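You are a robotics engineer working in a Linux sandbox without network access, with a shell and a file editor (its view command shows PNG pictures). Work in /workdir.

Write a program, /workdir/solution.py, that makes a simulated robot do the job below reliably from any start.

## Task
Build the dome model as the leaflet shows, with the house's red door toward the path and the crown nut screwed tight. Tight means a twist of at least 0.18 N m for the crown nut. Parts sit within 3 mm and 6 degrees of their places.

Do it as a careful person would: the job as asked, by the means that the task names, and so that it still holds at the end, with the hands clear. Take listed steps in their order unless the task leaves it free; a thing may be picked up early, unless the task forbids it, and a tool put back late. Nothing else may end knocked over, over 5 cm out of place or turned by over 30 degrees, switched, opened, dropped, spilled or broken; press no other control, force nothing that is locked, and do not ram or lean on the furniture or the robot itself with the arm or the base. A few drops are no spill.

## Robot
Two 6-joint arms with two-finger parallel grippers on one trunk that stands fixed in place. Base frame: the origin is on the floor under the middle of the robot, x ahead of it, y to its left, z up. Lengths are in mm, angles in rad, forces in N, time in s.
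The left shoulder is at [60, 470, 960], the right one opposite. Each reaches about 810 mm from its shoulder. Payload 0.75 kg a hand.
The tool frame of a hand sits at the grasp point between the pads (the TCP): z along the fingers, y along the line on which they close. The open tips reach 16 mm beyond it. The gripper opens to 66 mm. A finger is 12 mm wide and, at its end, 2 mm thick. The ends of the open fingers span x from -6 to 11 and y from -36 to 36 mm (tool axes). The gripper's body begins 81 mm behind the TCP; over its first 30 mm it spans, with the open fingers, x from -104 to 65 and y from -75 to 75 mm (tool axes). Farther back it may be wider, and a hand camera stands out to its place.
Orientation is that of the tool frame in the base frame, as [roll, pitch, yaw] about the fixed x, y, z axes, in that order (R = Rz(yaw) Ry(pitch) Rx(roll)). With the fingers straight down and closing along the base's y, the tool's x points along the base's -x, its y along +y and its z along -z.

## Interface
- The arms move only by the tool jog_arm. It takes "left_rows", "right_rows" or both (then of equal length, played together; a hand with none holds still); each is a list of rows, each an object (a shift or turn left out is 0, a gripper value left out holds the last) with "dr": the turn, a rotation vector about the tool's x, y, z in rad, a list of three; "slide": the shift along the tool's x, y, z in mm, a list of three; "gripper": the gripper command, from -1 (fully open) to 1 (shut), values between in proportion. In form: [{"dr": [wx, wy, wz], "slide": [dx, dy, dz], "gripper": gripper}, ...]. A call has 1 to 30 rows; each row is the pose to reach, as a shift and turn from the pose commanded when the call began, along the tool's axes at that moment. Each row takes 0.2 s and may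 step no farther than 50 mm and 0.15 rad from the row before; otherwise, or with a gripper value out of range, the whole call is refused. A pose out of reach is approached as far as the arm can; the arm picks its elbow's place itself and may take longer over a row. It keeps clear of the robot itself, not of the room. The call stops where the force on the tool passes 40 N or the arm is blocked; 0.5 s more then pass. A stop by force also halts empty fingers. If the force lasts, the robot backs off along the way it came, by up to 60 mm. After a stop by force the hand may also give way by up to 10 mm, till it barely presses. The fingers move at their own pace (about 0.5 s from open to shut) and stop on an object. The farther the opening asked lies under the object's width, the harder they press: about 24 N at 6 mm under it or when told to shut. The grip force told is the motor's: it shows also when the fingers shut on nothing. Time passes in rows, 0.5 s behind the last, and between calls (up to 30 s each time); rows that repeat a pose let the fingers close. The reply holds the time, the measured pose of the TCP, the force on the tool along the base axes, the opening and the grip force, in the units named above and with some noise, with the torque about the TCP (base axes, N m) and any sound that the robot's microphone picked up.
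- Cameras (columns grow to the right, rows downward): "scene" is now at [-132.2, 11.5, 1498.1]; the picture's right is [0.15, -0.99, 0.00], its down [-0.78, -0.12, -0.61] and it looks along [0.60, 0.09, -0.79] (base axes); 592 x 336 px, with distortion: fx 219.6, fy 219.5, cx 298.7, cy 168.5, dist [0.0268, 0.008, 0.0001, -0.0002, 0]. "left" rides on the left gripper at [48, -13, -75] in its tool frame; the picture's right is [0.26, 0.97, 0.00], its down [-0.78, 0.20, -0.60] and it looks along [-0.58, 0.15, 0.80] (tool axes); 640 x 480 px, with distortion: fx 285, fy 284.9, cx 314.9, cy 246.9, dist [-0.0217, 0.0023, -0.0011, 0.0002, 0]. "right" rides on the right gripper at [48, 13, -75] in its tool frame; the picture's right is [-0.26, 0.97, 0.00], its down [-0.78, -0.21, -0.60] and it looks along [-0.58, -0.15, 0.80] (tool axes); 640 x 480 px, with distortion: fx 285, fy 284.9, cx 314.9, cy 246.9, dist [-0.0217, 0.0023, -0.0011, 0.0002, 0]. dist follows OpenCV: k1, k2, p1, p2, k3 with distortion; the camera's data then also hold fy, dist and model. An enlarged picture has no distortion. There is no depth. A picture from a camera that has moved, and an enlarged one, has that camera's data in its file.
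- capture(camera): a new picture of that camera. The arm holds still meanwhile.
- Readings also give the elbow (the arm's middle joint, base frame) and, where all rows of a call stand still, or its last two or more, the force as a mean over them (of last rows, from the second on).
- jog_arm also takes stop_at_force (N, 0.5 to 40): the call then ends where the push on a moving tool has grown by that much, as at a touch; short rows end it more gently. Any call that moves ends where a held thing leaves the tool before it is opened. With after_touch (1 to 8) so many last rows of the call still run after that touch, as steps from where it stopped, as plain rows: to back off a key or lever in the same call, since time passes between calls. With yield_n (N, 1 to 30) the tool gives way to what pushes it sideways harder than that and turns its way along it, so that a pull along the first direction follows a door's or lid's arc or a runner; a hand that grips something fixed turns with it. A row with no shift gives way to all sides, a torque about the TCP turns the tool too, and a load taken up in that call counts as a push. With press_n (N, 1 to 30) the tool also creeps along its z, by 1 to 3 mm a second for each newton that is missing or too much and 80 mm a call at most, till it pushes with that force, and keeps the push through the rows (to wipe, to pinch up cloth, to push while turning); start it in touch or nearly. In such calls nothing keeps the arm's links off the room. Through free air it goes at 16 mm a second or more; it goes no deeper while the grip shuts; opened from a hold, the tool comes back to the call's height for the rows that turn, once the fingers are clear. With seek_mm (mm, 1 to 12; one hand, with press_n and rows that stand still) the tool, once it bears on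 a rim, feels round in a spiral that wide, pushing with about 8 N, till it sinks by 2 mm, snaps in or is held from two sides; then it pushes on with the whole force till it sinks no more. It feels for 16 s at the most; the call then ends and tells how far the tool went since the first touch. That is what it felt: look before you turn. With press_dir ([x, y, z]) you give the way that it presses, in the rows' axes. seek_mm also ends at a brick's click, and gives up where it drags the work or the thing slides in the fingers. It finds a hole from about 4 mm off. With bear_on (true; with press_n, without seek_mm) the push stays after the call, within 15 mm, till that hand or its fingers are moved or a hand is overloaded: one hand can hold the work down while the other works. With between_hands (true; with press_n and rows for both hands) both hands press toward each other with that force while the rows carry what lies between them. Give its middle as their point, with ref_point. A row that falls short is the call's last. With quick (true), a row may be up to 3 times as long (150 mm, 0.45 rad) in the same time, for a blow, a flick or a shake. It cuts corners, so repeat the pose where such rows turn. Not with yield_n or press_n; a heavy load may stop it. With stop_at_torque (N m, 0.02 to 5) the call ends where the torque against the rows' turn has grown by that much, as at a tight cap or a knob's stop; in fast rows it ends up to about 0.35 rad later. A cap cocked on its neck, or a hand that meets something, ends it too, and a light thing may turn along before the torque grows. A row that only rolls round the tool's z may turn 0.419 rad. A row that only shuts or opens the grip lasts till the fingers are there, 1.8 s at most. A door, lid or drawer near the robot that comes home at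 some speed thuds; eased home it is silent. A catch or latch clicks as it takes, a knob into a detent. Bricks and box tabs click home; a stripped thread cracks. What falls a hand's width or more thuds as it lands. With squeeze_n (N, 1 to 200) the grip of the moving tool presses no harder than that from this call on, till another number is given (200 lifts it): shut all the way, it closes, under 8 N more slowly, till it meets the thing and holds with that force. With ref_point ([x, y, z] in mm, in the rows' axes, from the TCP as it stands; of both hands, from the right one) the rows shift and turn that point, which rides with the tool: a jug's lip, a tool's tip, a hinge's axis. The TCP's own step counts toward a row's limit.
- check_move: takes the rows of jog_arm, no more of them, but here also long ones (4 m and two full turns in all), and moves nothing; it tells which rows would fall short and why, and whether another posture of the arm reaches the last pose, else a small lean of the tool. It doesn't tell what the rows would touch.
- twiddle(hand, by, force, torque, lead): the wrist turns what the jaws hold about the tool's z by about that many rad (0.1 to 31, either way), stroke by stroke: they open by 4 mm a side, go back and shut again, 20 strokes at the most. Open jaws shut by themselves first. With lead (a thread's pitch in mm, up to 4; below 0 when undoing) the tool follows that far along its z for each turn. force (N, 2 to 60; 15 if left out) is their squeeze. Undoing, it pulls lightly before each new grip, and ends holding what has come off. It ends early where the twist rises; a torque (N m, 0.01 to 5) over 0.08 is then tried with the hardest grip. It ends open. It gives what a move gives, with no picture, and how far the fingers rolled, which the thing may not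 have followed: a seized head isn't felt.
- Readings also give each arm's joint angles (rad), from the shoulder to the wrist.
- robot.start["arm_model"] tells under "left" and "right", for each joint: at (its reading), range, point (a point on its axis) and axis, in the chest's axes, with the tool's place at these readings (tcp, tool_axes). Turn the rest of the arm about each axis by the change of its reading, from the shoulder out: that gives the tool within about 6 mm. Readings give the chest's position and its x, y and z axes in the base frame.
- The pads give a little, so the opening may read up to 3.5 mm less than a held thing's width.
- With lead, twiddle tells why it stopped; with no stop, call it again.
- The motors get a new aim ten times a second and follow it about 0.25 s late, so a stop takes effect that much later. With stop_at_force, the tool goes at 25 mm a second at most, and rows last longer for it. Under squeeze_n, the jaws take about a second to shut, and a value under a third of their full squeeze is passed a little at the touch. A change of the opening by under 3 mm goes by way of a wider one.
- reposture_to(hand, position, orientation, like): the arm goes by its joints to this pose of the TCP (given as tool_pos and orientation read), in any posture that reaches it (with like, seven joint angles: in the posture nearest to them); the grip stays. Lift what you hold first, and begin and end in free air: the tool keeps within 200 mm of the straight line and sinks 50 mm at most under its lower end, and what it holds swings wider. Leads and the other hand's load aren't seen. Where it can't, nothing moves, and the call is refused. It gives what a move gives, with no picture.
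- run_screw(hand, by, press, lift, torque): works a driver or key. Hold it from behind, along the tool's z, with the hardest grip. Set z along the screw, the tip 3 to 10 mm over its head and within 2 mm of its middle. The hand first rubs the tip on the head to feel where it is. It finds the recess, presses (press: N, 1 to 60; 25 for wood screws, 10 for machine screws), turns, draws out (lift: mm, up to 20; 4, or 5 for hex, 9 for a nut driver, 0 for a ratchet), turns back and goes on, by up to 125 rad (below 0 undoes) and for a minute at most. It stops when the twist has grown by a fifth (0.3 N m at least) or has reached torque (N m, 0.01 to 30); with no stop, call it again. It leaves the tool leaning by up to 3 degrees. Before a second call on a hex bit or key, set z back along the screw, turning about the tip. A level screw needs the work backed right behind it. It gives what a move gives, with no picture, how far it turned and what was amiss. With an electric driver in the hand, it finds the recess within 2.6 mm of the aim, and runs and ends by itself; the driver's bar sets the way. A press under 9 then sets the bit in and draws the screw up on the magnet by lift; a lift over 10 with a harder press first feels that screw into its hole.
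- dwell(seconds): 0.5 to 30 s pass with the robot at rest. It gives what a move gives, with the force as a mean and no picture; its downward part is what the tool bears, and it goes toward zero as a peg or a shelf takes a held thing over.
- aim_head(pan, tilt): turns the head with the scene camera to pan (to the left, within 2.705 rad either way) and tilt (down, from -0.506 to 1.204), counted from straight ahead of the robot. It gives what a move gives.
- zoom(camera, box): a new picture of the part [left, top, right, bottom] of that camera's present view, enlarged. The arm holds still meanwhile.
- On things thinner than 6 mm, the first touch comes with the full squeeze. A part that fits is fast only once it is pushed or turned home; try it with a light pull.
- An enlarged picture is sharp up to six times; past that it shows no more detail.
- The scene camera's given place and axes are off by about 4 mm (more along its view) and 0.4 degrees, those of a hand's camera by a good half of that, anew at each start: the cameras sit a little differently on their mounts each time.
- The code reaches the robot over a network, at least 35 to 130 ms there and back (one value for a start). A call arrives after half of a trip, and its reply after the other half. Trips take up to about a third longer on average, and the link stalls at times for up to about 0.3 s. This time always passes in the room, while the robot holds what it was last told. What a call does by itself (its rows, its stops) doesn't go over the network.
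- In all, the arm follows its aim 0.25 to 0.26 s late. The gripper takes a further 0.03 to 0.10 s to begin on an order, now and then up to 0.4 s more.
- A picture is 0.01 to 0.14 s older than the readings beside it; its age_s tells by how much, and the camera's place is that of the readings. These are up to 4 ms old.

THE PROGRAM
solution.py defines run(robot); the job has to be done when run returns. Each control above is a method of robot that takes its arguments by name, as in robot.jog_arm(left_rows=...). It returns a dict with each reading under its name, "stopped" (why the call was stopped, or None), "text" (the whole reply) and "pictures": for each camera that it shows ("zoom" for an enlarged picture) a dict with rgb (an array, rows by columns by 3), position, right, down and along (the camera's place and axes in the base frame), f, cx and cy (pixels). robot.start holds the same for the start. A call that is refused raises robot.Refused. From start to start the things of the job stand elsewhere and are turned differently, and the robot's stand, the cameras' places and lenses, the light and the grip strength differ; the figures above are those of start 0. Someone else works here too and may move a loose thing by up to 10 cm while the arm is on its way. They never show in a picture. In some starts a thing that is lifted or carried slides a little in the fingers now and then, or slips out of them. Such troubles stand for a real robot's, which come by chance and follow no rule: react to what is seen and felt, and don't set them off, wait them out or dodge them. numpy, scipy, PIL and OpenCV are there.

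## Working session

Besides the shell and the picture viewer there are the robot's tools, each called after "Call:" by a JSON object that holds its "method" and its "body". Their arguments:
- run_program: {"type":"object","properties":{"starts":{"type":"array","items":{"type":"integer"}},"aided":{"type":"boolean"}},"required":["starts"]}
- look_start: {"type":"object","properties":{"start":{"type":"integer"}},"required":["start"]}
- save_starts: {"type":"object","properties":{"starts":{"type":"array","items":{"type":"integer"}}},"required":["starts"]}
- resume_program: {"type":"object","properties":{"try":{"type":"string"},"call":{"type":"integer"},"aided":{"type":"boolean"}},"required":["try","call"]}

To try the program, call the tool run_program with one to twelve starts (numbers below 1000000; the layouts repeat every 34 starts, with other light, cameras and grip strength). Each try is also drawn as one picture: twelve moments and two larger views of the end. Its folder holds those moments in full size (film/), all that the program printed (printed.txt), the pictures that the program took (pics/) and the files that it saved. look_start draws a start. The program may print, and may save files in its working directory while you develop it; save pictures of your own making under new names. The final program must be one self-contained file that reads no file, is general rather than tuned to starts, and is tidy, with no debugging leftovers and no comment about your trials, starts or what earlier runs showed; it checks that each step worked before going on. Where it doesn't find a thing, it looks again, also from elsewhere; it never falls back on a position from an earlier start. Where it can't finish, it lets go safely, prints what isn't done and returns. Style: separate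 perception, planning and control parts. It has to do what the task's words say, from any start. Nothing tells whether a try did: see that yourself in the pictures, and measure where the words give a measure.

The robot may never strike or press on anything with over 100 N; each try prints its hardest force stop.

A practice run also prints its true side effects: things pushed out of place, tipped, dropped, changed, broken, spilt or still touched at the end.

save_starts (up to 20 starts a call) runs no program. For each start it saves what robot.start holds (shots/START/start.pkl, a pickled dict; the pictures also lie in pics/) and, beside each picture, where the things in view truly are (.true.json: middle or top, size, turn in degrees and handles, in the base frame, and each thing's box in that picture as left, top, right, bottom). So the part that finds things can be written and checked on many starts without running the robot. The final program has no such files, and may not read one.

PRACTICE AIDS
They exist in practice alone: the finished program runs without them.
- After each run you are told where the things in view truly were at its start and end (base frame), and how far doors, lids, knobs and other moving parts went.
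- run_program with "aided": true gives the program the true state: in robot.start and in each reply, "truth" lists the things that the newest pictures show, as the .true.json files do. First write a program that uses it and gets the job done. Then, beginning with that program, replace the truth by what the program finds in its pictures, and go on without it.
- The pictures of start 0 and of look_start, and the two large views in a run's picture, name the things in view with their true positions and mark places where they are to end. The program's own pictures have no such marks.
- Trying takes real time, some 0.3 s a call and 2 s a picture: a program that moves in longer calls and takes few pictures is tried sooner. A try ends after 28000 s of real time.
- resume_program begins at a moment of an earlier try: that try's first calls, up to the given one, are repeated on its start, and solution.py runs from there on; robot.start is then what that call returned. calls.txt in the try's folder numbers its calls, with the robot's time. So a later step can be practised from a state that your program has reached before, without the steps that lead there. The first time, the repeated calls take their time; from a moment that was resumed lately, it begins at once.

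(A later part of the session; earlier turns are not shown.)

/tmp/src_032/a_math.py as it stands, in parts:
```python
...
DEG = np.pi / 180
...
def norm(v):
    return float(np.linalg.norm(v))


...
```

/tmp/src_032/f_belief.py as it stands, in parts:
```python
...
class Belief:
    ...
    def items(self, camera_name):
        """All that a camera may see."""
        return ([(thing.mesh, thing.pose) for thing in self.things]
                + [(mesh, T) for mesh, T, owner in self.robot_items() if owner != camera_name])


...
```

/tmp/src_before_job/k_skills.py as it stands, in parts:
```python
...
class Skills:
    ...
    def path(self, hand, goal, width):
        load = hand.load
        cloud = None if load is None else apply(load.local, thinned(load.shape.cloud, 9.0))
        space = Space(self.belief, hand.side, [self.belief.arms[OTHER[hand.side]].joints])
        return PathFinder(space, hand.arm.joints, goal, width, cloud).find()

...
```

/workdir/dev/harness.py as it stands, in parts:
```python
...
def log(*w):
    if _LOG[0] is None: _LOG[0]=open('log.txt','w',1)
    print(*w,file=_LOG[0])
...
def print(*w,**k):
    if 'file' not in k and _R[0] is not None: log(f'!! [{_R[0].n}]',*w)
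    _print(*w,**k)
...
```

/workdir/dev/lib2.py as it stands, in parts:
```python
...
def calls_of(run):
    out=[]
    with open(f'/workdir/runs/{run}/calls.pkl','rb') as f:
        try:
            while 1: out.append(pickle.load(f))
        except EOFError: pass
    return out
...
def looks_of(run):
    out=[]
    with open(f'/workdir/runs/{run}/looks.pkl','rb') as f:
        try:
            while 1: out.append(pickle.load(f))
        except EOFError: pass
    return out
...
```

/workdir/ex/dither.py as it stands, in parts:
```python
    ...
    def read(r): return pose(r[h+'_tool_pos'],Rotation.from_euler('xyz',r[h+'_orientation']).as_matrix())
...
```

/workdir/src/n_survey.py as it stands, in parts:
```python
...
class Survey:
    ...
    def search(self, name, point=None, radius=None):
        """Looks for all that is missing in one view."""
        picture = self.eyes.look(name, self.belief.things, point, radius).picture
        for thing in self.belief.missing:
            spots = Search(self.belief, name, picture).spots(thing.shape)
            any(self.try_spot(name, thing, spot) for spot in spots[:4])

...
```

```bash
cd /workdir; grep -n -B28 -A14 "came off" runs/032_start15/log.txt | cut -c1-200; echo ======; grep -n -B22 -A10 "came off" runs/032_start17/log.txt | cut -c1-200
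```

```text
651-   nut True 142.78 mast [ 0.19  0.07 17.73 -0.28  0.1 ] base [-9.21  8.45 -1.01]
652-   [825] stroke 125 to 340 twist -0.04 w 25.2 19.8 [-0.6   0.69  0.76]
653-   [826] look left: hoop:0.71/156 base:0.81/129 rib:0.63/102 rib:0.80/90 rib:0.82/72 mast:0.79/69 rib:0.85/67 rib:0.85/47 rib:0.85/31 nut:0.30/23
654-   nut True 142.49 mast [ 0.25  0.09 17.83 -0.2   0.05] base [-9.74  8.29 -0.89]
655-   [830] stroke 125 to 340 twist -0.08 w 23.5 20.2 [-1.72  1.89 -1.17]
656-   [831] look left: hoop:0.77/158 base:0.82/131 rib:0.62/107 rib:0.83/90 rib:0.84/73 rib:0.85/69 mast:0.83/68 rib:0.85/48 rib:0.86/31 nut:0.29/25
657-   nut True 142.17 mast [ 0.15  0.07 17.77 -0.14 -0.19] base [-9.37  8.46 -1.06]
658-   [835] stroke 125 to 340 twist 0.01 w 34.5 20.3 [-1.21  0.55 -2.83]
659-   [836] look left: hoop:0.77/156 base:0.83/132 rib:0.62/106 rib:0.82/92 mast:0.80/73 rib:0.84/72 rib:0.84/67 rib:0.84/48 rib:0.85/30 nut:0.34/21
660-   nut True 141.8 mast [ 0.16  0.06 17.78 -0.01  0.07] base [-9.36  8.38 -1.06]
661-   [840] stroke 125 to 340 twist -0.06 w 24.8 19.8 [-1.25  0.35 -0.71]
662-   [841] look left: hoop:0.74/161 base:0.83/131 rib:0.63/105 rib:0.82/86 rib:0.83/76 mast:0.82/67 rib:0.84/67 rib:0.85/48 rib:0.84/30 nut:0.33/23
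663-   nut True 141.45 mast [ 0.21  0.08 17.89  0.01 -0.15] base [-9.66  8.18 -0.94]
664-   [845] stroke 125 to 340 twist -0.10 w 25.2 19.8 [-1.08  1.11 -1.1 ]
665-   [846] look left: hoop:0.76/158 base:0.81/130 rib:0.64/103 rib:0.82/91 rib:0.85/72 mast:0.81/69 rib:0.86/65 rib:0.85/49 rib:0.84/32 nut:0.34/23
666-   nut True 141.13 mast [ 0.16  0.06 17.78 -0.16  0.08] base [-9.44  8.02 -1.03]
667-   [850] stroke 125 to 340 twist -0.04 w 25.0 18.9 [-1.06  0.51 -0.54]
668-   [851] look left: hoop:0.75/160 base:0.83/126 rib:0.63/107 rib:0.80/89 rib:0.83/77 mast:0.85/68 rib:0.85/65 rib:0.85/48 rib:0.83/30 nut:0.23/25
669-   nut False 140.79 mast [ 0.21  0.08 17.76  0.11  0.03] base [-9.59  8.06 -0.97]
670-   [855] stroke 125 to 340 twist -0.07 w 23.5 19.2 [-2.36  1.56 -1.03]
671-   [856] look left: hoop:0.73/159 base:0.83/128 rib:0.61/107 rib:0.78/87 rib:0.83/73 mast:0.82/67 rib:0.85/67 rib:0.87/48 rib:0.84/31 nut:0.37/23
672-   nut True 140.45 mast [ 0.26  0.1  17.7  -0.14 -0.08] base [-9.88  7.96 -0.85]
673-   [860] stroke 125 to 340 twist 0.01 w 34.5 19.8 [-1.69  0.71 -2.49]
674-   [861] look left: hoop:0.75/163 base:0.83/135 rib:0.61/101 rib:0.81/83 rib:0.83/73 mast:0.84/69 rib:0.84/63 rib:0.85/48 rib:0.84/32 nut:0.40/21
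675-   nut True 140.11 mast [ 0.14  0.05 17.76  0.2  -0.01] base [-9.36  7.86 -1.02]
676-   [865] stroke 125 to 340 twist -0.09 w 24.8 18.9 [-1.92  1.19 -1.47]
677-   [866] look left: hoop:0.77/169 base:0.84/130 rib:0.62/108 rib:0.82/93 rib:0.83/79 mast:0.85/69 rib:0.84/65 rib:0.86/50 rib:0.85/31 nut:0.41/20
678-   nut True 139.75 mast [ 0.1   0.05 17.72  0.09  0.09] base [-9.19  7.85 -1.09]
679:!! [870] Setback: the fingers came off the nut
680-== checkpoint 870 recover
681-   [876] look scene: base:0.08/242 rack:0.80/241 hoop:0.12/159 rib:0.00/39 rib:0.03/36 house:0.09/33 rib:0.03/28 mast:0.00/23 roof:0.04/23 rib:0.11/20 rib:0.30/20 tree:0.14/15 rib:0.16/14 nut:0.07
682-   [877] look scene: base:0.08/218 hoop:0.12/156 house:0.11/35 rib:0.00/34 rib:0.01/33 rib:0.04/28 mast:0.01/24 roof:0.03/20 rib:0.39/20 rib:0.14/17 tree:0.11/12 rib:0.06/10 nut:0.09/5
683-   [878] look scene: base:0.06/259
684-   [879] look scene: base:0.78/264
685-   [881] look left: base:0.69/263 rack:0.60/239 hoop:0.79/126 rib:0.59/68 rib:0.74/58 rib:0.74/51 rib:0.75/43 mast:0.62/32 roof:0.65/18 house:0.46/16 nut:0.68/15 tree:0.67/11
686-   [883] look right: base:0.66/270 hoop:0.76/125 rack:0.58/63 rib:0.72/62 rib:0.72/56 rib:0.69/48 rib:0.76/45 mast:0.69/28 house:0.63/14 roof:0.68/14 tree:0.63/13 nut:0.46/9
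687-   [884] look left: base:0.65/284 hoop:0.81/216 rib:0.56/118 rib:0.73/98 rib:0.82/80 rib:0.76/79 mast:0.78/43 roof:0.82/22 nut:0.59/19 tree:0.76/18
688-   [885] look right: base:0.62/279 hoop:0.83/219 rib:0.78/105 rib:0.74/103 rib:0.73/75 rib:0.81/73 mast:0.75/41 roof:0.84/26 nut:0.57/20 tree:0.81/17
689-   inspect house 0.15 roof 0.12 right tree 0.03 left tree 0.08 mast 0.14 rib 1 0.21 rib 2 0.18 rib 3 0.17 rib 4 0.43 rib 5 0.33 rib 6 0.22 hoop 0.31 crown nut 0.08
690-== checkpoint 885 screw
691-   [889] look left: base:0.72/184 hoop:0.82/145 rib:0.82/66 rib:0.85/51 rib:0.45/48 rib:0.73/44 mast:0.73/37 roof:0.71/28 rib:0.83/19 nut:0.23/14 house:0.68/12 rib:0.81/11
692-   [890] look right: hoop:0.79/184 base:0.82/79 rib:0.84/64 rib:0.77/52 nut:0.72/37 rib:0.80/27 mast:0.76/19 rib:0.30/8 rib:0.38/1
693-   [892] look right: hoop:0.77/169 rib:0.83/66 rib:0.77/48 nut:0.75/47 base:0.79/39 mast:0.84/38 rib:0.87/37 rib:0.85/35 rib:0.87/13
======
441-   in hand True [ 0.35 -0.15  0.15 -0.3   0.3   0.19] w 25.2
442-   [575] look left: base:0.67/211 hoop:0.81/151 rib:0.76/54 mast:0.64/52 rib:0.79/51 roof:0.56/38 rib:0.72/35 nut:0.28/30 tree:0.79/23 rib:0.78/22 tree:0.82/21 rib:0.86/15
443-   [577] look right: base:0.82/123 nut:0.72/62 mast:0.76/50
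444-   [578] look left: nut:0.40/116 mast:0.38/62
445-   [578] measure [ 0.31 -0.22 28.77  0.68 -0.03  0.02] stray 0.4 
446-   [580] line_up [-0.23 -0.43  9.1  -0.12  0.04 -0.03] stray 0.5 
447-   [581] enter [ 0.25  0.25  0.24 -0.11  0.01 -0.16] stray 0.4 True
448-   [583] look right: base:0.75/69 nut:0.74/44 mast:0.56/41
449-   [584] look left: nut:0.60/83 mast:0.56/37 base:0.64/23
450-   [584] measure [-0.1   0.3  -0.06 -0.72  0.04 -0.46] stray 0.3 
451-   [584] seat [-0.1   0.3  -0.06 -0.72  0.04 -0.46] stray 0.3 True
452-   [587] look right: base:0.80/173 mast:0.82/62 nut:0.82/60
453-   [588] look left: base:0.81/87 nut:0.61/80 mast:0.74/53
454-   placed crown nut [ 0.04 -0.17  0.   -0.02  0.28  0.05] misfit 0.06
455-== checkpoint 588 screw
456-   [593] look left: hoop:0.79/147 base:0.72/100 rib:0.71/70 rib:0.63/63 rib:0.79/51 mast:0.77/46 rib:0.77/39 rib:0.75/24 roof:0.76/19 nut:0.10/16 rib:0.82/12 tree:0.76/11
457-   [594] look right: hoop:0.86/210 base:0.78/104 rib:0.79/53 rib:0.74/42 nut:0.80/39 rib:0.81/22 mast:0.84/17 rib:0.81/10 rib:0.31/1
458-   [596] look right: hoop:0.86/206 base:0.74/114 rib:0.82/59 nut:0.83/49 rib:0.78/45 rib:0.79/45 mast:0.79/37 rib:0.46/22 rib:0.45/7
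459-   [597] look left: hoop:0.77/149 base:0.81/138 rib:0.69/106 rib:0.79/78 rib:0.84/70 mast:0.77/66 rib:0.84/63 rib:0.84/48 nut:0.13/32 rib:0.76/28
460-   nut True 144.11 mast [ 0.31 -0.24 17.96  0.23 -0.32] base [-5.66  2.19  0.55]
461-   swing right -35.0 460.0 345.0 left
462-   [601] ! stopped in row 6 (right hand): the held thing left the tool; the commanded pose is now the measured one
463:!! [603] Setback: the fingers came off the nut
464-== checkpoint 603 recover
465-   [609] look scene: base:0.73/241 rack:0.80/235 hoop:0.82/154 rib:0.75/39 rib:0.86/35 house:0.35/30 rib:0.74/29 mast:0.83/23 roof:0.46/22 rib:0.74/22 rib:0.69/20 rib:0.80/15 tree:0.74/14 nut:0.49
466-   [610] look scene: base:0.72/237 hoop:0.82/154 rib:0.81/36 rib:0.80/34 house:0.41/29 rib:0.76/27 mast:0.74/23 rib:0.66/22 roof:0.45/21 tree:0.81/14 rib:0.82/14 rib:0.85/10 nut:0.48/6
467-   [612] look left: base:0.65/259 rack:0.73/131 hoop:0.74/125 rib:0.52/74 rib:0.72/62 rib:0.70/45 rib:0.75/42 mast:0.52/28 house:0.34/16 roof:0.70/15 nut:0.45/14
468-   [614] look right: base:0.63/264 hoop:0.77/121 rack:0.59/64 rib:0.57/62 rib:0.83/60 rib:0.73/42 rib:0.81/42 mast:0.65/33 nut:0.63/18 roof:0.60/15 tree:0.59/14 house:0.57/14
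469-   [615] look left: base:0.65/274 hoop:0.75/221 rib:0.49/114 rib:0.77/105 rib:0.84/78 rib:0.79/74 mast:0.66/49 roof:0.79/25 nut:0.75/23 tree:0.81/17
470-   [616] look right: base:0.60/272 hoop:0.78/218 rib:0.73/108 rib:0.81/101 rib:0.75/79 rib:0.82/78 mast:0.69/47 nut:0.71/26 roof:0.78/25 tree:0.73/17 rib:0.73/15
471-   inspect house 0.19 roof 0.15 right tree 0.07 left tree 0.17 mast 0.08 rib 1 0.15 rib 2 0.55 rib 3 0.19 rib 4 0.29 rib 5 0.32 rib 6 0.15 hoop 0.44 crown nut 0.07
472-== checkpoint 616 screw
473-   [620] look left: hoop:0.79/152 base:0.68/93 rib:0.67/84 rib:0.59/55 mast:0.67/52 rib:0.77/49 rib:0.76/38 rib:0.83/26 roof:0.81/16 nut:0.12/15 rib:0.81/13 tree:0.43/11
```

```bash
cd /workdir; for d in runs/032_start* runs/031_start*; do echo $d $(grep -h "swing " $d/log.txt | head -1) $(grep -c stroke $d/log.txt); done; cat dev/v.py; sed -n 1,60p dev/lib2.py
```

```text
runs/032_start0 swing left -45.0 715.0 645.0 right 64
runs/032_start15 swing right -40.0 465.0 340.0 left 45
runs/032_start16 swing left -29.999999999999996 395.0 234.99999999999997 right 39
runs/032_start17 swing right -35.0 460.0 345.0 left 44
runs/032_start18 0
runs/032_start19 swing right 0.0 565.0 265.0 left 60
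runs/032_start2 swing left 0.0 479.99999999999994 180.0 right 31
runs/032_start4 swing right -40.0 455.0 355.0 left 50
runs/032_start40 swing left -45.0 365.0 260.0 right 52
runs/032_start42 swing left 0.0 474.99999999999994 175.0 right 40
runs/032_start44 swing left 0.0 469.99999999999994 170.0 right 46
runs/032_start45 swing left -45.0 715.0 640.0 right 47
runs/031_start1 swing right -45.0 440.0 365.0 left 48
runs/031_start10 swing left 0.0 469.99999999999994 170.0 right 48
runs/031_start11 swing right -50.0 440.0 365.0 left 48
runs/031_start12 swing left -35.0 395.0 234.99999999999997 right 41
runs/031_start13 swing right -40.0 474.99999999999994 345.0 left 51
runs/031_start14 swing left -40.0 380.0 255.0 right 41
runs/031_start3 swing right -45.0 435.0 365.0 left 49
runs/031_start5 swing left -45.0 365.0 260.0 right 50
runs/031_start6 swing left -45.0 365.0 265.0 right 62
runs/031_start7 swing left -45.0 710.0 645.0 right 66
runs/031_start8 swing left 0.0 474.99999999999994 175.0 right 36
runs/031_start9 swing right -40.0 465.0 340.0 left 34
import sys; sys.path.insert(0,'/workdir/dev')
from lib2 import *
# v.py cols scale run:n[,n..] ... ; a trailing r = raw
cols,scale=int(sys.argv[1]),float(sys.argv[2]); ims=[]
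for a in sys.argv[3:]:
    run,ns=a.split(':'); P=pics_of(run); LK={l[0]:l for l in looks_of(run)}
    for n in ns.split(','):
        raw=n.endswith('r'); n=int(n.rstrip('r')); pic=Picture(load_data(P[n]))
        im=overlay(pic,LK[n][2],items_of(LK[n])[:len(LK[n][3])] if False else items_of(LK[n]),1,0.8,robot=False) if n in LK and not raw else pic.rgb[:,:,::-1].copy()
        im=cv2.resize(im,None,fx=scale,fy=scale,interpolation=cv2.INTER_AREA); cv2.putText(im,f'{run[-2:]}:{n}',(4,14),0,.5,(0,0,255),1); ims.append(im)
cv2.imwrite('/tmp/a.png',tile(ims,cols))
import sys, json, glob, pickle, os, time
for f in sorted(glob.glob('/workdir/src/*.py')): exec(compile(open(f).read(),f,'exec'))
np.set_printoptions(precision=3, suppress=True, linewidth=190)
def load_data(path):
    d=json.load(open(path[:-4]+'.json')); d['rgb']=cv2.imread(path)[:,:,::-1]; return d
def overlay(pic,cam,items,scale=1,gamma=1,robot=True):
    dr=Drawing(pic,cam,items); im=cv2.resize((255*(pic.rgb[:,:,::-1]/255.)**gamma).astype(np.uint8),None,fx=scale,fy=scale,interpolation=cv2.INTER_CUBIC)
    for m,T in items:
        e=Edges(dr,m,inv(cam)@T,spacing=4,most=5000)
        for p in e.pixel: cv2.circle(im,tuple(np.round(((p+0.5)*scale-0.5)*16).astype(int)),9,(255,255,0),-1,cv2.LINE_AA,4)
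    if robot:
        mk=(dr.material[dr.face]>=MATERIALS.index('robot')).astype(np.uint8); mk=cv2.resize(mk,None,fx=scale,fy=scale,interpolation=cv2.INTER_NEAREST)
        im[cv2.morphologyEx(mk,cv2.MORPH_GRADIENT,np.ones((2,2)))>0]=(0,0,255)
    return im
def tile(ims,cols):
    h=max(i.shape[0] for i in ims); w=max(i.shape[1] for i in ims); rows=(len(ims)+cols-1)//cols
    M=np.zeros((rows*h,cols*w,3),np.uint8)
    for k,i in enumerate(ims): M[k//cols*h:k//cols*h+i.shape[0],k%cols*w:k%cols*w+i.shape[1]]=i
    return M
def calls_of(run):
    out=[]
    with open(f'/workdir/runs/{run}/calls.pkl','rb') as f:
        try:
            while 1: out.append(pickle.load(f))
        except EOFError: pass
    return out
def pics_of(run):
    """call number -> picture path"""
    cs=[c for c in calls_of(run) if c[1] in('zoom','capture')]
    fs=[f for f in sorted(glob.glob(f'/workdir/runs/{run}/pics/*.png'),key=lambda f:int(os.path.basename(f).split('_')[0])) if not os.path.basename(f).startswith('000_')]
    return {c[0]:f for c,f in zip(cs,fs[-len(cs):])}
class _Dummy: pass
def load_ck(path):
    g=globals()
    class U(pickle.Unpickler):
        def persistent_load(s,p): return None if p[0]=='r' else g.get(p[1],_Dummy) if p[0]=='g' else g[p[1]].mesh
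    return U(open(path,'rb')).load()
SHAPES={s.name:s for s in list(globals().values()) if isinstance(s,Shape)}
def looks_of(run):
    out=[]
    with open(f'/workdir/runs/{run}/looks.pkl','rb') as f:
        try:
            while 1: out.append(pickle.load(f))
        except EOFError: pass
    return out
def items_of(look):
    n,name,cam,things,arms=look
    items=[(SHAPES[s].mesh,T) for s,T,q in things]
    for side,(q,w) in arms.items():
        T=tool_pose(side,q)
        items+=[(FINGERS[k],T@pose((0,k*w/2,0))) for k in(1,-1)]+[(HAND_MESH,T)]+([(CAMERA_MESH[side],T)] if side!=name else [])+[(LINK_MESH,l) for l in link_poses(side,q)]
    return items
```

```bash
cd /workdir; cat > /tmp/t1.py <<'E'
import sys; sys.path.insert(0,'/workdir/dev')
from lib2 import *
for run,rng in (('032_start17',range(596,608)),('032_start15',range(862,875))):
    for n,name,a,r,t in calls_of(run):
        if n in rng and name!='zoom':
            rows=a.get('right_rows') or a.get('left_rows') or []
            print(n,name,len(rows),{k:v for k,v in a.items() if 'rows' not in k},rows[0].get('gripper') if rows else '', 'clock',r['clock'],'pos',r['right_tool_pos'],'w',r['right_width'],'F',r['right_contact_force'],'T',r['right_ft_torque'],r['right_grip_force'],r['stopped'])
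    print()
E
python3 /tmp/t1.py; grep -h stroke runs/03[12]_start*/log.txt | awk '{print $9}' | sort -n | awk '{b=int($1); c[b]++} END{for(k in c) print k,c[k]}' | sort -n
```

```text
598 jog_arm 26 {} -0.24242424242424243 clock 901.6 pos [519.6, -53.4, 930.2] w 41.1 F [-9.3, -6.3, -1.1] T [0.01, -0.08, -0.07] 0.0 None
599 jog_arm 10 {} -0.24242424242424243 clock 904.2 pos [521.0, -53.3, 920.5] w 41.1 F [10.5, 6.5, 1.0] T [-0.14, 0.13, 0.07] 0.1 None
600 jog_arm 2 {} None clock 905.3 pos [519.6, -54.0, 910.4] w 41.1 F [5.6, 3.3, -0.4] T [-0.02, -0.06, -0.03] 0.1 None
601 jog_arm 29 {'squeeze_n': 24} 1 clock 907.2 pos [526.6, -65.2, 912.8] w 0.0 F [-12.1, -7.2, -0.9] T [-0.01, -0.11, -0.06] 14.4 stopped in row 6 (right hand): the held thing left the tool; the commanded pose is now the measured one
602 jog_arm 24 {'squeeze_n': 24} 1 clock 912.6 pos [529.2, -57.4, 930.7] w 0.0 F [-9.6, -14.0, 0.0] T [0.11, 0.02, 0.18] 14.4 None
603 jog_arm 6 {'squeeze_n': 24} 1 clock 914.5 pos [529.5, -57.4, 932.0] w 0.0 F [-11.3, -16.6, -0.8] T [0.06, -0.06, 0.19] 14.3 None
604 jog_arm 1 {} 0.7878787878787878 clock 915.5 pos [530.0, -58.2, 932.9] w 4.4 F [-3.4, -6.1, 4.1] T [-0.05, 0.08, 0.1] 0.0 None
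605 jog_arm 7 {} None clock 917.6 pos [494.3, -46.9, 990.3] w 6.0 F [1.3, 1.2, -3.0] T [0.07, -0.14, 0.11] 0.0 None
606 jog_arm 25 {} None clock 923.2 pos [494.1, -46.5, 993.2] w 6.0 F [3.5, 2.6, -2.0] T [0.04, -0.12, 0.06] 0.0 None
607 jog_arm 3 {} None clock 924.4 pos [494.1, -46.4, 993.7] w 6.0 F [2.3, 2.8, -1.8] T [0.06, -0.08, 0.06] 0.0 None

862 jog_arm 22 {} -0.24242424242424243 clock 1416.0 pos [527.2, -56.7, 948.3] w 41.5 F [-9.3, -5.9, -1.8] T [-0.04, -0.16, -0.09] 0.1 None
863 jog_arm 11 {} -0.24242424242424243 clock 1418.8 pos [527.9, -54.9, 929.6] w 41.5 F [3.8, 1.7, 2.9] T [-0.17, 0.08, 0.13] 0.0 None
864 jog_arm 30 {} 1 clock 1426.0 pos [516.3, -53.1, 917.8] w 25.0 F [-6.4, -6.8, 1.4] T [0.29, -0.11, 0.12] 19.2 None
865 jog_arm 12 {} 1 clock 1428.9 pos [516.5, -50.3, 915.1] w 24.8 F [-7.7, -10.7, 0.0] T [0.21, -0.21, 0.14] 18.9 None
867 jog_arm 22 {} -0.24242424242424243 clock 1434.3 pos [526.6, -56.5, 947.6] w 40.8 F [-10.1, -5.2, -1.3] T [-0.01, -0.16, -0.11] 0.1 None
868 jog_arm 11 {} -0.24242424242424243 clock 1437.1 pos [525.8, -54.6, 928.0] w 40.8 F [4.1, 2.1, 2.7] T [-0.12, 0.1, 0.1] 0.0 None
869 jog_arm 30 {} 1 clock 1445.0 pos [528.5, -67.7, 916.5] w 0.0 F [-6.7, -12.3, 1.3] T [0.19, -0.03, 0.17] 21.0 None
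870 jog_arm 12 {} 1 clock 1447.9 pos [527.9, -64.4, 915.2] w 0.0 F [-11.6, -17.1, 0.6] T [0.15, -0.06, 0.2] 20.3 None
871 jog_arm 1 {} 0.7878787878787878 clock 1448.9 pos [524.7, -58.7, 916.3] w 5.5 F [-2.0, -4.3, 2.6] T [-0.08, 0.09, -0.05] 0.0 None
872 jog_arm 7 {} None clock 1450.9 pos [489.6, -48.1, 965.8] w 6.0 F [5.4, 6.2, -2.7] T [0.13, -0.09, 0.12] 0.0 None
873 jog_arm 24 {} None clock 1456.3 pos [489.2, -48.6, 968.6] w 6.0 F [-0.7, -0.2, -4.2] T [0.08, -0.17, 0.09] 0.1 None
874 jog_arm 4 {} None clock 1457.7 pos [489.1, -48.5, 969.0] w 6.0 F [0.0, 0.0, -2.9] T [0.08, -0.15, 0.09] 0.1 None

23 446
24 233
25 390
34 23
```

```bash
cd /workdir; grep -n -B14 -A16 "Setback" runs/032_start19/log.txt | cut -c1-200; for d in runs/03[12]_start*; do echo $d $(grep -B3 -A0 "nut True\|nut False" $d/log.txt | tail -3 | grep -o "nut:[0-9./]*"); done
```

```text
480-   [639] stroke 8 to 353 twist 0.32 w 23.5 21.5 [-0.3   0.05 -1.1 ]
481-   [640] stroke 8 to 345 twist 0.40 w 23.5 20.6 [-0.23  0.08 -1.11]
482-   [641] look left: hoop:0.79/205 base:0.69/110 rib:0.57/101 rib:0.80/76 rib:0.78/71 mast:0.84/64 rib:0.76/64 rib:0.82/37 rib:0.76/28 nut:0.31/21
483-   nut True 138.28 mast [ 0.05  0.22 17.73 -0.15 -0.22] base [-13.57   4.86   0.05]
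484-   [644] stroke 8 to 377 twist 0.22 w 25.1 21.0 [0.56 0.38 1.09]
485-   [645] stroke 8 to 369 twist 0.14 w 25.3 21.1 [-0.2  -0.12  0.71]
486-   [646] stroke 8 to 361 twist 0.07 w 24.9 20.8 [-0.16  0.06  0.47]
487-   [647] stroke 8 to 353 twist -0.06 w 23.8 21.3 [-0.72 -0.11  0.47]
488-   [648] stroke 8 to 345 twist 0.35 w 23.5 20.8 [-0.87  0.16  0.47]
489-   [649] stroke 8 to 337 twist 0.33 w 24.4 21.5 [-1.44  1.23  0.47]
490-   [650] stroke 8 to 329 twist 0.24 w 25.1 21.2 [-3.08  2.03  0.37]
491-   [653] look left: hoop:0.79/207 base:0.72/110 rib:0.55/105 rib:0.79/76 rib:0.84/70 mast:0.81/63 rib:0.80/59 rib:0.82/37 nut:0.22/28 rib:0.73/27
492-   [654] look right: hoop:0.84/218 base:0.79/210 mast:0.77/67 rib:0.86/52 rib:0.84/43 rib:0.77/20 rib:0.77/17 rib:0.85/14 nut:0.73/13 rib:0.49/8
493-   nut False 138.29 mast [ 0.03  0.24 17.74 -0.11 -0.2 ] base [-13.59   4.61   0.1 ]
494:!! [654] Setback: the nut does not come tight on its seat
495-== checkpoint 654 recover
496-   [657] look scene: base:0.74/249 rack:0.80/241 hoop:0.83/165 rib:0.80/36 rib:0.85/35 rib:0.62/29 house:0.50/24 roof:0.52/23 rib:0.77/23 rib:0.87/20 mast:0.83/19 rib:0.75/12 nut:0.24/7
497-   [658] look scene: base:0.71/239 hoop:0.82/155 rib:0.78/33 rib:0.80/30 house:0.31/26 mast:0.79/24 rib:0.78/24 rib:0.70/23 rib:0.63/23 roof:0.53/21 rib:0.77/11 nut:0.43/5
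498-   [661] look left: base:0.63/216 hoop:0.72/117 rib:0.71/67 rib:0.69/50 rib:0.82/42 mast:0.78/30 tree:0.67/21 house:0.36/21 rib:0.67/20 roof:0.75/19 rib:0.48/19 nut:0.64/16 rib:0.80/13
499-   [663] look right: base:0.69/246 hoop:0.80/125 rack:0.57/66 rib:0.79/65 rib:0.71/61 rib:0.80/46 rib:0.74/41 mast:0.69/25 nut:0.59/17 house:0.61/14 roof:0.66/13
500-   [664] look left: base:0.64/281 hoop:0.75/205 rib:0.78/97 rib:0.78/79 rib:0.80/68 mast:0.68/46 rib:0.74/38 roof:0.86/36 house:0.74/33 tree:0.74/31 rib:0.45/30 rib:0.79/28 nut:0.67/18
501-   [665] look right: base:0.72/273 hoop:0.83/219 rib:0.81/107 rib:0.75/97 rib:0.81/85 rib:0.77/70 mast:0.77/42 roof:0.87/21 nut:0.74/19 tree:0.76/18
502-   inspect house 0.11 roof 0.16 right tree 0.05 left tree 0.03 mast 0.49 rib 1 0.11 rib 2 0.15 rib 3 0.29 rib 4 0.27 rib 5 0.12 rib 6 0.24 hoop 0.43 crown nut 0.06
503-== checkpoint 665 screw
504-   [669] look left: hoop:0.79/168 rack:0.73/84 base:0.71/67 rib:0.83/53 rib:0.69/50 mast:0.83/34 rib:0.77/29 rib:0.80/28 tree:0.78/27 rib:0.79/23 tree:0.82/15 nut:0.32/15
505-   [670] look right: base:0.74/223 hoop:0.85/218 mast:0.76/63 rib:0.86/52 rib:0.75/33 roof:0.78/28 rib:0.87/28 rib:0.82/23 rib:0.78/12 nut:0.80/11 rib:0.63/9
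506-   [672] look right: base:0.74/255 hoop:0.85/225 rib:0.86/56 mast:0.75/51 rib:0.77/33 rib:0.87/29 nut:0.80/15 rib:0.80/15 rib:0.86/10
507-   [673] look left: hoop:0.76/193 base:0.85/110 rib:0.81/68 rib:0.59/67 mast:0.83/53 rib:0.85/51 rib:0.74/48 rib:0.76/40 nut:0.34/26
508-   nut True 138.2 mast [-0.03 -0.08 17.7  -0.11 -0.14] base [-13.61   4.84   0.13]
509-   swing right 0.0 565.0 265.0 left
510-   [676] stroke 8 to 377 twist 0.25 w 24.9 21.1 [-0.42  0.01 -2.26]
runs/031_start1 nut:0.32/32 nut:0.75/29
runs/031_start10 nut:0.36/25 nut:0.66/13
runs/031_start11 nut:0.32/33 nut:0.61/37
runs/031_start12 nut:0.76/29 nut:0.82/26
runs/031_start13 nut:0.14/28 nut:0.74/32
runs/031_start14 nut:0.58/27 nut:0.76/31
runs/031_start3 nut:0.25/27 nut:0.75/43
runs/031_start5 nut:0.66/31 nut:0.75/40
runs/031_start6 nut:0.42/26 nut:0.75/43
runs/031_start7 nut:0.33/20 nut:0.72/31
runs/031_start8 nut:0.78/27 nut:0.68/14
runs/031_start9 nut:0.37/22 nut:0.02/27
runs/032_start0 nut:0.66/23 nut:0.79/38
runs/032_start15 nut:0.24/26 nut:0.68/34
runs/032_start16 nut:0.76/31 nut:0.81/29
runs/032_start17 nut:0.19/33 nut:0.76/28
runs/032_start18
runs/032_start19 nut:0.33/27 nut:0.82/13
runs/032_start2 nut:0.34/28 nut:0.57/14
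runs/032_start4 nut:0.15/26 nut:0.76/36
runs/032_start40 nut:0.73/25 nut:0.79/40
runs/032_start42 nut:0.64/29 nut:0.70/13
runs/032_start44 nut:0.77/27 nut:0.83/11
runs/032_start45 nut:0.47/22 nut:0.69/40
```

```bash
cd /workdir; python3 dev/v.py 3 0.8 032_start19:653,654,641r 032_start17:597,597r,596; python3 - <<'E'
import re
for l in open('/workdir/runs/031_start9/log.txt').read().split('\n')[-22:]: print(l[:200])
E
```

```text
   [677] stroke 8 to 404 twist 0.07 w 23.8 19.1 [-2.04 -0.8  -3.08]
   [678] stroke 8 to 396 twist 0.14 w 23.8 18.7 [-1.65 -0.46 -3.23]
   [679] stroke 8 to 388 twist 0.25 w 24.2 20.9 [-1.53  0.09 -3.01]
   [680] stroke 8 to 380 twist 0.22 w 25.0 19.8 [-1.46  0.   -2.96]
   [681] look left: hoop:0.75/157 base:0.73/140 rib:0.59/103 rib:0.75/87 rib:0.82/77 mast:0.81/71 rib:0.83/67 rib:0.78/49 rib:0.42/28 nut:0.24/18
   nut False 138.23 mast [ 0.25 -0.4  17.77  0.13 -0.25] base [-3.46  0.91 -0.25]
   [683] stroke 8 to 452 twist 0.03 w 25.0 18.6 [-0.32 -1.46 -0.92]
   [684] stroke 8 to 444 twist -0.10 w 24.0 19.1 [-0.6  -1.82 -1.24]
   [685] stroke 8 to 436 twist 0.12 w 23.8 20.1 [-0.73 -1.1  -1.39]
   [686] stroke 8 to 428 twist 0.26 w 24.0 21.2 [-0.81 -0.94 -1.57]
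   [687] stroke 8 to 420 twist 0.24 w 25.0 20.8 [-0.62 -0.81 -1.75]
   [690] look left: hoop:0.74/157 base:0.71/147 rib:0.55/103 rib:0.75/88 rib:0.81/79 mast:0.80/68 rib:0.80/70 rib:0.75/49 rib:0.40/29 nut:0.37/22
   [691] look right: hoop:0.79/198 rib:0.81/78 base:0.84/48 rib:0.86/33 mast:0.59/28 rib:0.75/28 nut:0.02/27 rib:0.77/14 rib:0.74/13 rib:0.59/6
   nut True 134.79 mast [ 0.2  -0.41 17.59  0.03 -0.18] base [-3.93  0.75 -0.27]
   [693] look left: base:0.56/269 rack:0.80/121 hoop:0.73/118 rib:0.58/68 rib:0.74/53 rib:0.74/49 rib:0.71/49 mast:0.58/32 house:0.41/20 nut:0.61/17 tree:0.73/13 roof:0.79/12
   [695] look right: base:0.70/276 hoop:0.75/114 rib:0.73/57 rack:0.59/51 rib:0.75/47 rib:0.81/46 rib:0.75/46 mast:0.63/28 roof:0.56/18 house:0.56/15 tree:0.59/12 nut:0.80/12
   [696] look left: base:0.60/266 hoop:0.76/207 rib:0.55/115 rib:0.74/91 rib:0.78/86 rib:0.75/80 mast:0.77/43 tree:0.67/20 roof:0.76/20 nut:0.62/18
   [697] look right: base:0.70/267 hoop:0.81/208 rib:0.74/99 rib:0.81/87 rib:0.79/84 rib:0.77/81 mast:0.80/43 roof:0.86/21 tree:0.79/17 house:0.80/14 nut:0.70/14
   inspect house 0.23 roof 0.33 right tree 0.05 left tree 0.09 mast 0.50 rib 1 0.14 rib 2 0.34 rib 3 0.32 rib 4 0.26 rib 5 0.24 rib 6 0.14 hoop 0.57 crown nut 0.10
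== checkpoint 697 screw
!! [699] The model is built and the crown nut is tight.
```

View /tmp/a.png

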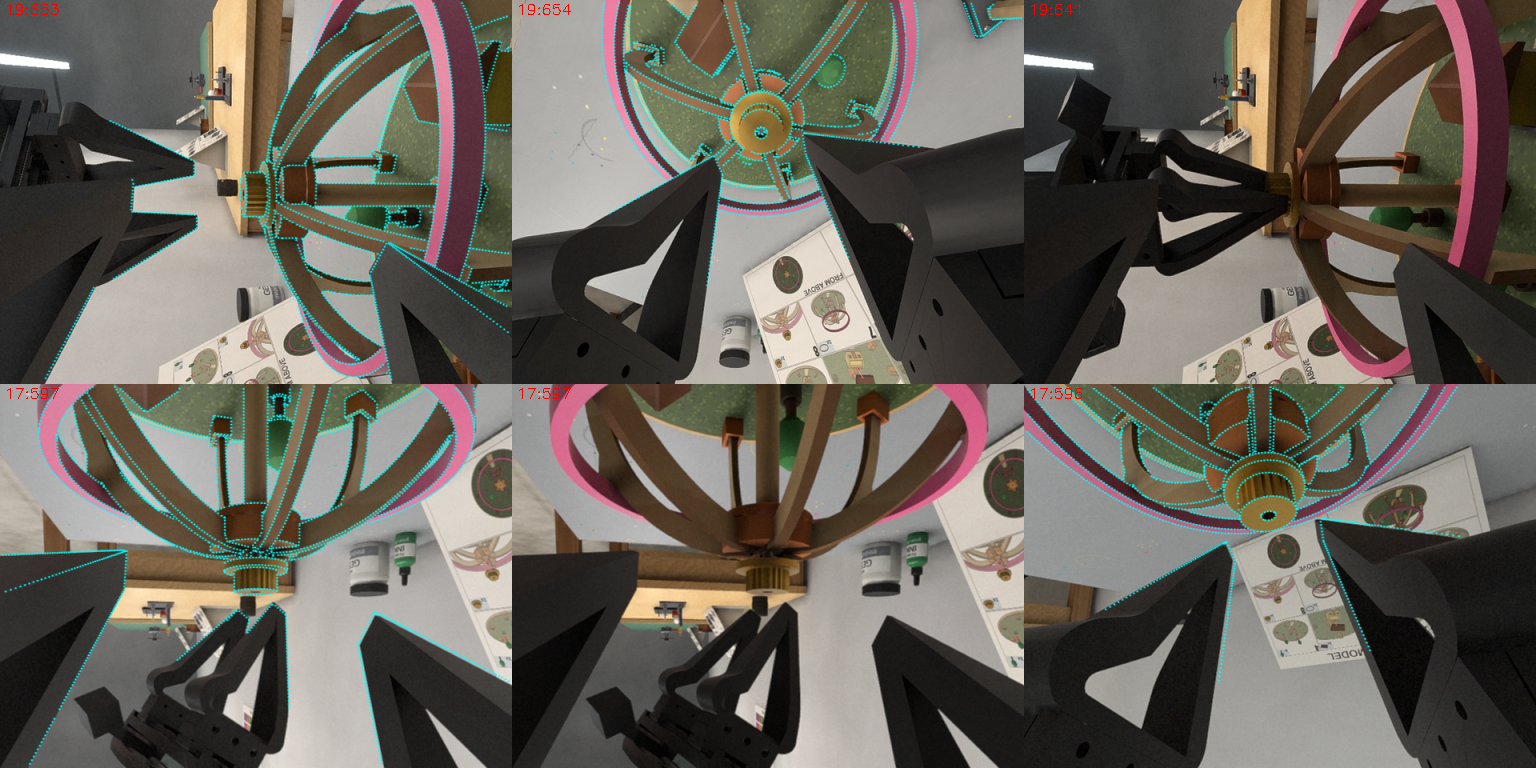

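```bash
cd /workdir; cat > /tmp/t2.py <<'E'
import sys; sys.path.insert(0,'/workdir/dev')
from lib2 import *
import re
for d in sorted(glob.glob('/workdir/runs/03[012]_start*')):
    run=os.path.basename(d); L=open(d+'/log.txt').read()
    m=re.search(r'swing (\w+) .* (\w+)\n',L)
    if not m: continue
    w=m[2]; ns=[int(x) for x in re.findall(r'stroke .*\n   \[(\d+)\] look '+w,L)]
    LK={l[0]:l for l in looks_of(run)}
    qs=[];zs=[]
    for n in ns:
        l=LK[n]; nut=[t for t in l[3] if t[0]=='nut'][0]; qs.append(nut[2] or 0)
        v=l[2][:3,3]-nut[1][:3,3]
    zs=[float(x) for x in re.findall(r'nut \w+ ([\d.]+) mast',L)]
    print(run,w,'elev %.0f az %.0f dist %.0f'%(np.arcsin(v[2]/norm(v))/DEG,np.arctan2(v[1],v[0])/DEG,norm(v)),'q mean %.2f min %.2f'%(np.mean(qs),np.min(qs)),'z last',zs[-4:])
E
python3 /tmp/t2.py
```

```text
030_start0 right elev 11 az -120 dist 239 q mean 0.50 min 0.40 z last [138.02, 138.05, 138.08, 138.11]
030_start2 right elev 12 az -151 dist 240 q mean 0.36 min 0.23 z last [139.27, 138.44, 138.2, 138.16]
030_start4 left elev 12 az 120 dist 322 q mean 0.38 min 0.15 z last [138.19, 138.19, 138.19, 138.22]
031_start1 left elev 13 az 135 dist 325 q mean 0.42 min 0.29 z last [138.56, 138.35, 138.3, 138.25]
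031_start10 right elev 12 az -150 dist 239 q mean 0.38 min 0.29 z last [138.26, 138.06, 137.99, 138.09]
031_start11 left elev 12 az 74 dist 245 q mean 0.24 min 0.13 z last [138.5, 138.3, 138.33, 138.19]
031_start12 right elev 12 az -90 dist 240 q mean 0.74 min 0.68 z last [138.48, 138.2, 138.17, 138.13]
031_start13 left elev 12 az 106 dist 241 q mean 0.25 min 0.14 z last [138.46, 138.26, 138.24, 138.07]
031_start14 right elev 15 az -105 dist 242 q mean 0.68 min 0.57 z last [138.67, 138.31, 138.16, 138.12]
031_start3 left elev 11 az 150 dist 321 q mean 0.36 min 0.09 z last [138.46, 138.26, 138.31, 138.33]
031_start5 right elev 12 az -105 dist 240 q mean 0.68 min 0.56 z last [138.38, 138.22, 138.18, 138.23]
031_start6 right elev 12 az -105 dist 240 q mean 0.43 min 0.31 z last [138.26, 138.02, 137.99, 138.11]
031_start7 right elev 12 az -105 dist 239 q mean 0.47 min 0.33 z last [138.0, 137.98, 137.97, 138.07]
031_start8 right elev 12 az -90 dist 239 q mean 0.65 min 0.43 z last [138.98, 138.54, 138.14, 138.19]
031_start9 left elev 13 az 105 dist 240 q mean 0.28 min 0.22 z last [138.8, 138.46, 138.23, 134.79]
032_start0 right elev 12 az -105 dist 239 q mean 0.59 min 0.41 z last [138.23, 138.11, 138.1, 138.17]
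032_start15 left elev 11 az 105 dist 241 q mean 0.30 min 0.14 z last [138.6, 138.29, 138.2, 138.15]
032_start16 right elev 12 az -90 dist 241 q mean 0.75 min 0.68 z last [138.48, 138.22, 138.11, 138.14]
032_start17 left elev 15 az 105 dist 242 q mean 0.30 min 0.15 z last [138.66, 138.35, 138.32, 138.02]
032_start19 left elev 11 az 150 dist 237 q mean 0.28 min 0.11 z last [138.29, 138.2, 138.19, 138.33]
032_start2 right elev 12 az -151 dist 239 q mean 0.41 min 0.29 z last [139.28, 138.53, 138.56, 138.32]
032_start4 left elev 12 az 75 dist 240 q mean 0.27 min 0.15 z last [138.57, 138.3, 138.2, 138.38]
032_start40 right elev 12 az -105 dist 241 q mean 0.68 min 0.55 z last [138.33, 138.11, 138.08, 138.09]
032_start42 right elev 12 az -90 dist 239 q mean 0.63 min 0.44 z last [138.29, 138.11, 138.04, 138.17]
032_start44 right elev 12 az -75 dist 239 q mean 0.63 min 0.58 z last [138.31, 138.08, 138.06, 138.19]
032_start45 right elev 12 az -105 dist 241 q mean 0.56 min 0.41 z last [138.44, 138.28, 138.24, 138.1]
```

```bash
cd /workdir; sed -n 14,125p runs/032_start15/log.txt | grep -v "look " | cut -c1-170; grep -h "step house" runs/03[12]_start*/log.txt | cut -c1-90 | awk '{$1="";print}' | sort | uniq -c | sort -k5 | head -70
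```

```text
   [24] admit scene house False [-0.76]
   [25] admit scene roof False [0.24]
   [26] admit scene roof False [0.]
   [27] admit scene roof False [-0.67]
   [28] admit scene roof False [-0.67]
   [29] admit scene nut False [-0.31]
   [30] admit scene nut False [-0.2]
   [31] admit scene nut False [-0.4]
   [32] admit scene nut False [-0.36]
   [34] admit scene hoop True [0.62] [ 629.52 -398.57  746.79] [ 0. -0.  1.] 0
   [35] admit scene house True [0.75] [ 348.7  -534.44  756.19] [0.01 0.01 1.  ] -111
   [36] admit scene roof False [0.29]
   [37] admit scene roof False [0.31]
   [38] admit scene roof False [-0.65]
   [39] admit scene roof True [0.82] [ 467.57 -340.85  753.52] [-0. -0.  1.] 171
   [40] admit scene nut False [-0.33]
   [41] admit scene nut False [0.36]
   [42] admit scene nut True [0.73] [ 356.42 -332.5   748.07] [ 0. -0.  1.] -1
   [45] admit left mast True [0.46 0.46] [400.81 147.96 816.14] [-0.   -0.01  1.  ] 50
== checkpoint 53 house
[53] step house pick 0.40 right [ 0.  0. 17.] 34.0 0.4s
   [60] grip 32.8 34.0 32.9 [ 0.28 -0.09 -0.13  0.11  0.09 -0.06]
   in hand True [ 0.35 -2.48  1.85  0.79 -0.14  0.11] w 32.8
[62] step house set in 0.11 0.0s
   in hand True [ 0.04 -0.08 -0.27  0.3   0.06  0.15] w 32.8
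   [70] measure [ 0.8  -0.49 25.1  -0.7   0.52 -0.28] stray 1.0 
   [73] line_up [-0.08  0.43  9.36  0.08  0.05  0.06] stray 0.5 
   [74] enter [-0.55 -0.15  2.19 -0.02  0.16  0.04] stray 0.6 True
   [76] rock [-0.7   0.01  1.5  -0.03 -0.07 -0.25] stray 0.8 
   [78] measure [ 0.17 -0.02  2.02 -0.06 -0.02 -0.15] stray 0.2 
   [80] rock [-0.46 -0.34  1.83 -0.16 -0.13 -0.1 ] stray 0.6 
   [82] measure [ 0.09  0.05  2.01 -0.18 -0.12 -0.11] stray 0.1 
   [84] rock [-0.79 -0.19  1.83 -0.33  0.26 -0.2 ] stray 0.9 
   [86] measure [-0.11  0.58  1.6   0.94  0.15 -0.04] stray 0.6 
   [88] rock [-0.78  0.36  1.84  0.05  0.23  0.03] stray 0.9 
   [90] measure [-0.49  0.43  1.8  -0.01  0.21 -0.02] stray 0.7 
   [90] seat [-0.49  0.43  1.8  -0.01  0.21 -0.02] stray 0.7 False
   [93] measure [ 1.63 -0.88 22.59 -1.17 -0.44 -0.08] stray 1.9 
   [95] line_up [ 0.2   0.37  8.81  0.21  0.27 -0.23] stray 0.5 
   [97] rock [-1.53  0.13  1.73 -0.58  0.07 -0.06] stray 1.6 
   [97] enter [-1.53  0.13  1.73 -0.58  0.07 -0.06] stray 1.6 True
   [99] rock [-0.27 -0.13  2.05  0.08  0.03 -0.16] stray 0.3 
   [101] measure [ 0.55  0.45  2.08  0.97  0.01 -0.03] stray 0.7 
   [103] rock [-0.86  0.24  1.72 -0.06 -0.31  0.11] stray 0.9 
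   [105] measure [-0.43  0.39  1.83 -0.05 -0.38  0.14] stray 0.6 
   [107] rock [-1.21  0.28  1.75  0.1   0.15  0.  ] stray 1.2 
   [109] measure [-0.48  0.41  1.84  0.06  0.23  0.04] stray 0.6 
   [111] rock [-0.78  0.3   2.02  0.05  0.11  0.14] stray 0.9 
   [113] measure [-0.1   0.43  1.77  0.13 -0.04  0.14] stray 0.5 
   [113] seat [-0.1   0.43  1.77  0.13 -0.04  0.14] stray 0.5 False
   [116] measure [ 2.24 -1.47 22.34 -1.28 -0.45 -0.06] stray 2.7 
   [119] line_up [ 0.87 -0.02  9.35  0.19 -0.28 -0.16] stray 0.9 
   [121] rock [-2.1   1.44  1.84 -0.52  0.34 -0.35] stray 2.6 
   [121] enter [-2.1   1.44  1.84 -0.52  0.34 -0.35] stray 2.6 True
   [123] rock [-0.75  1.27  2.62  0.11  0.1  -0.06] stray 1.5 
   [125] measure [0.49 0.41 2.29 1.27 0.03 0.21] stray 0.7 
   [127] rock [-1.09  0.45  1.61  0.01  0.2   0.1 ] stray 1.2 
   [129] measure [-0.47  0.47  1.78 -0.    0.13  0.  ] stray 0.7 
   [131] rock [-0.9   0.06  1.75 -0.18  0.27  0.  ] stray 0.9 
   [133] measure [-0.44  0.41  1.93 -0.17  0.22  0.1 ] stray 0.6 
   [135] rock [-1.04  0.37  1.56  0.17  0.31  0.03] stray 1.1 
   [137] measure [-0.54  0.47  1.77  0.17  0.34  0.03] stray 0.7 
   [137] seat [-0.54  0.47  1.77  0.17  0.34  0.03] stray 0.7 False
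   [140] measure [ 0.14 -0.29 23.15 -1.26 -0.29 -0.03] stray 0.3 
   [143] line_up [-0.12 -0.69  8.69  0.21  0.07  0.12] stray 0.7 
   [144] enter [-0.17 -0.97  2.23  0.07  0.23  0.13] stray 1.0 True
   [146] rock [-0.87 -0.18  1.76 -0.12  0.19 -0.17] stray 0.9 
      1  step house pick 0.34 left [ 0. 0. 17.] 34.0 0.3s
      1  step house pick 0.37 right [ 0. 0. 17.] 34.0 0.3s
      1  step house pick 0.37 right [ 0. 0. 24.] 34.0 0.2s
      1  step house pick 0.37 right [ 0. 0. 24.] 34.0 0.4s
      1  step house pick 0.38 right [ 0. 0. 17.] 34.0 0.2s
      1  step house pick 0.38 right [ 0. 0. 24.] 34.0 0.1s
      1  step house pick 0.39 right [ 0. 0. 24.] 34.0 0.3s
      1  step house pick 0.40 right [ 0. 0. 17.] 34.0 0.3s
      1  step house pick 0.40 right [ 0. 0. 17.] 34.0 0.4s
      1  step house pick 0.40 right [ 0. 0. 24.] 34.0 0.3s
      1  step house pick 0.40 right [ 0. 0. 24.] 34.0 0.6s
      1  step house pick 0.42 right [ 0. 0. 17.] 34.0 0.2s
      1  step house pick 0.43 right [ 0. 0. 24.] 34.0 0.2s
      1  step house pick 0.45 right [ 0. 0. 24.] 34.0 0.8s
      1  step house pick 0.51 right [ 0. 0. 24.] 46.0 0.4s
      1  step house pick 0.56 right [ 0. 0. 24.] 34.0 0.4s
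      1  step house pick 0.58 right [ 0. 0. 24.] 34.0 0.1s
      1  step house pick 0.63 right [ 0. 0. 24.] 34.0 0.1s
      1  step house pick 0.64 right [ 0. 0. 24.] 34.0 0.3s
      1  step house pick 0.67 right [ 0. 0. 24.] 34.0 0.3s
      1  step house pick 0.69 right [ 0. 0. 24.] 34.0 0.2s
      1  step house pick 0.72 right [ 0. 0. 24.] 34.0 0.7s
      1  step house pick 0.75 right [ 0. 0. 24.] 46.0 0.7s
      1  step house pick 0.76 right [ 0. 0. 24.] 34.0 0.3s
      1  step house pick 0.81 right [ 0. 0. 24.] 34.0 0.2s
      1  step house pick 0.86 right [ 0. 0. 24.] 46.0 0.6s
      1  step house pick 1.54 right [ 0. 0. 24.] 34.0 0.3s
      1  step house pick 1.62 right [ 0. 0. 17.] 34.0 1.4s
      1  step house set down 1.58 1.3s
      1  step house set down 1.67 2.0s
      1  step house set down 1.99 0.3s
      1  step house set in -0.03 0.0s
      2  step house set in -0.04 0.0s
      1  step house set in -0.05 0.0s
      6  step house set in -0.06 0.0s
      1  step house set in -0.11 0.0s
      1  step house set in 0.05 0.0s
      3  step house set in 0.06 0.0s
      1  step house set in 0.07 0.0s
      1  step house set in 0.11 0.0s
      1  step house set in 0.13 0.0s
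      2  step house set in 0.21 0.0s
      1  step house set in 0.24 0.0s
      1  step house set in 0.26 0.0s
      1  step house set in 0.30 0.0s
      1  step house set in 0.34 0.0s
      1  step house set in 0.37 0.0s
      1  step house set in 0.59 0.0s
      1  step house set in 0.92 0.0s
      1  step house set in 1.05 0.0s
      1  step house set in 1.80 0.1s
```

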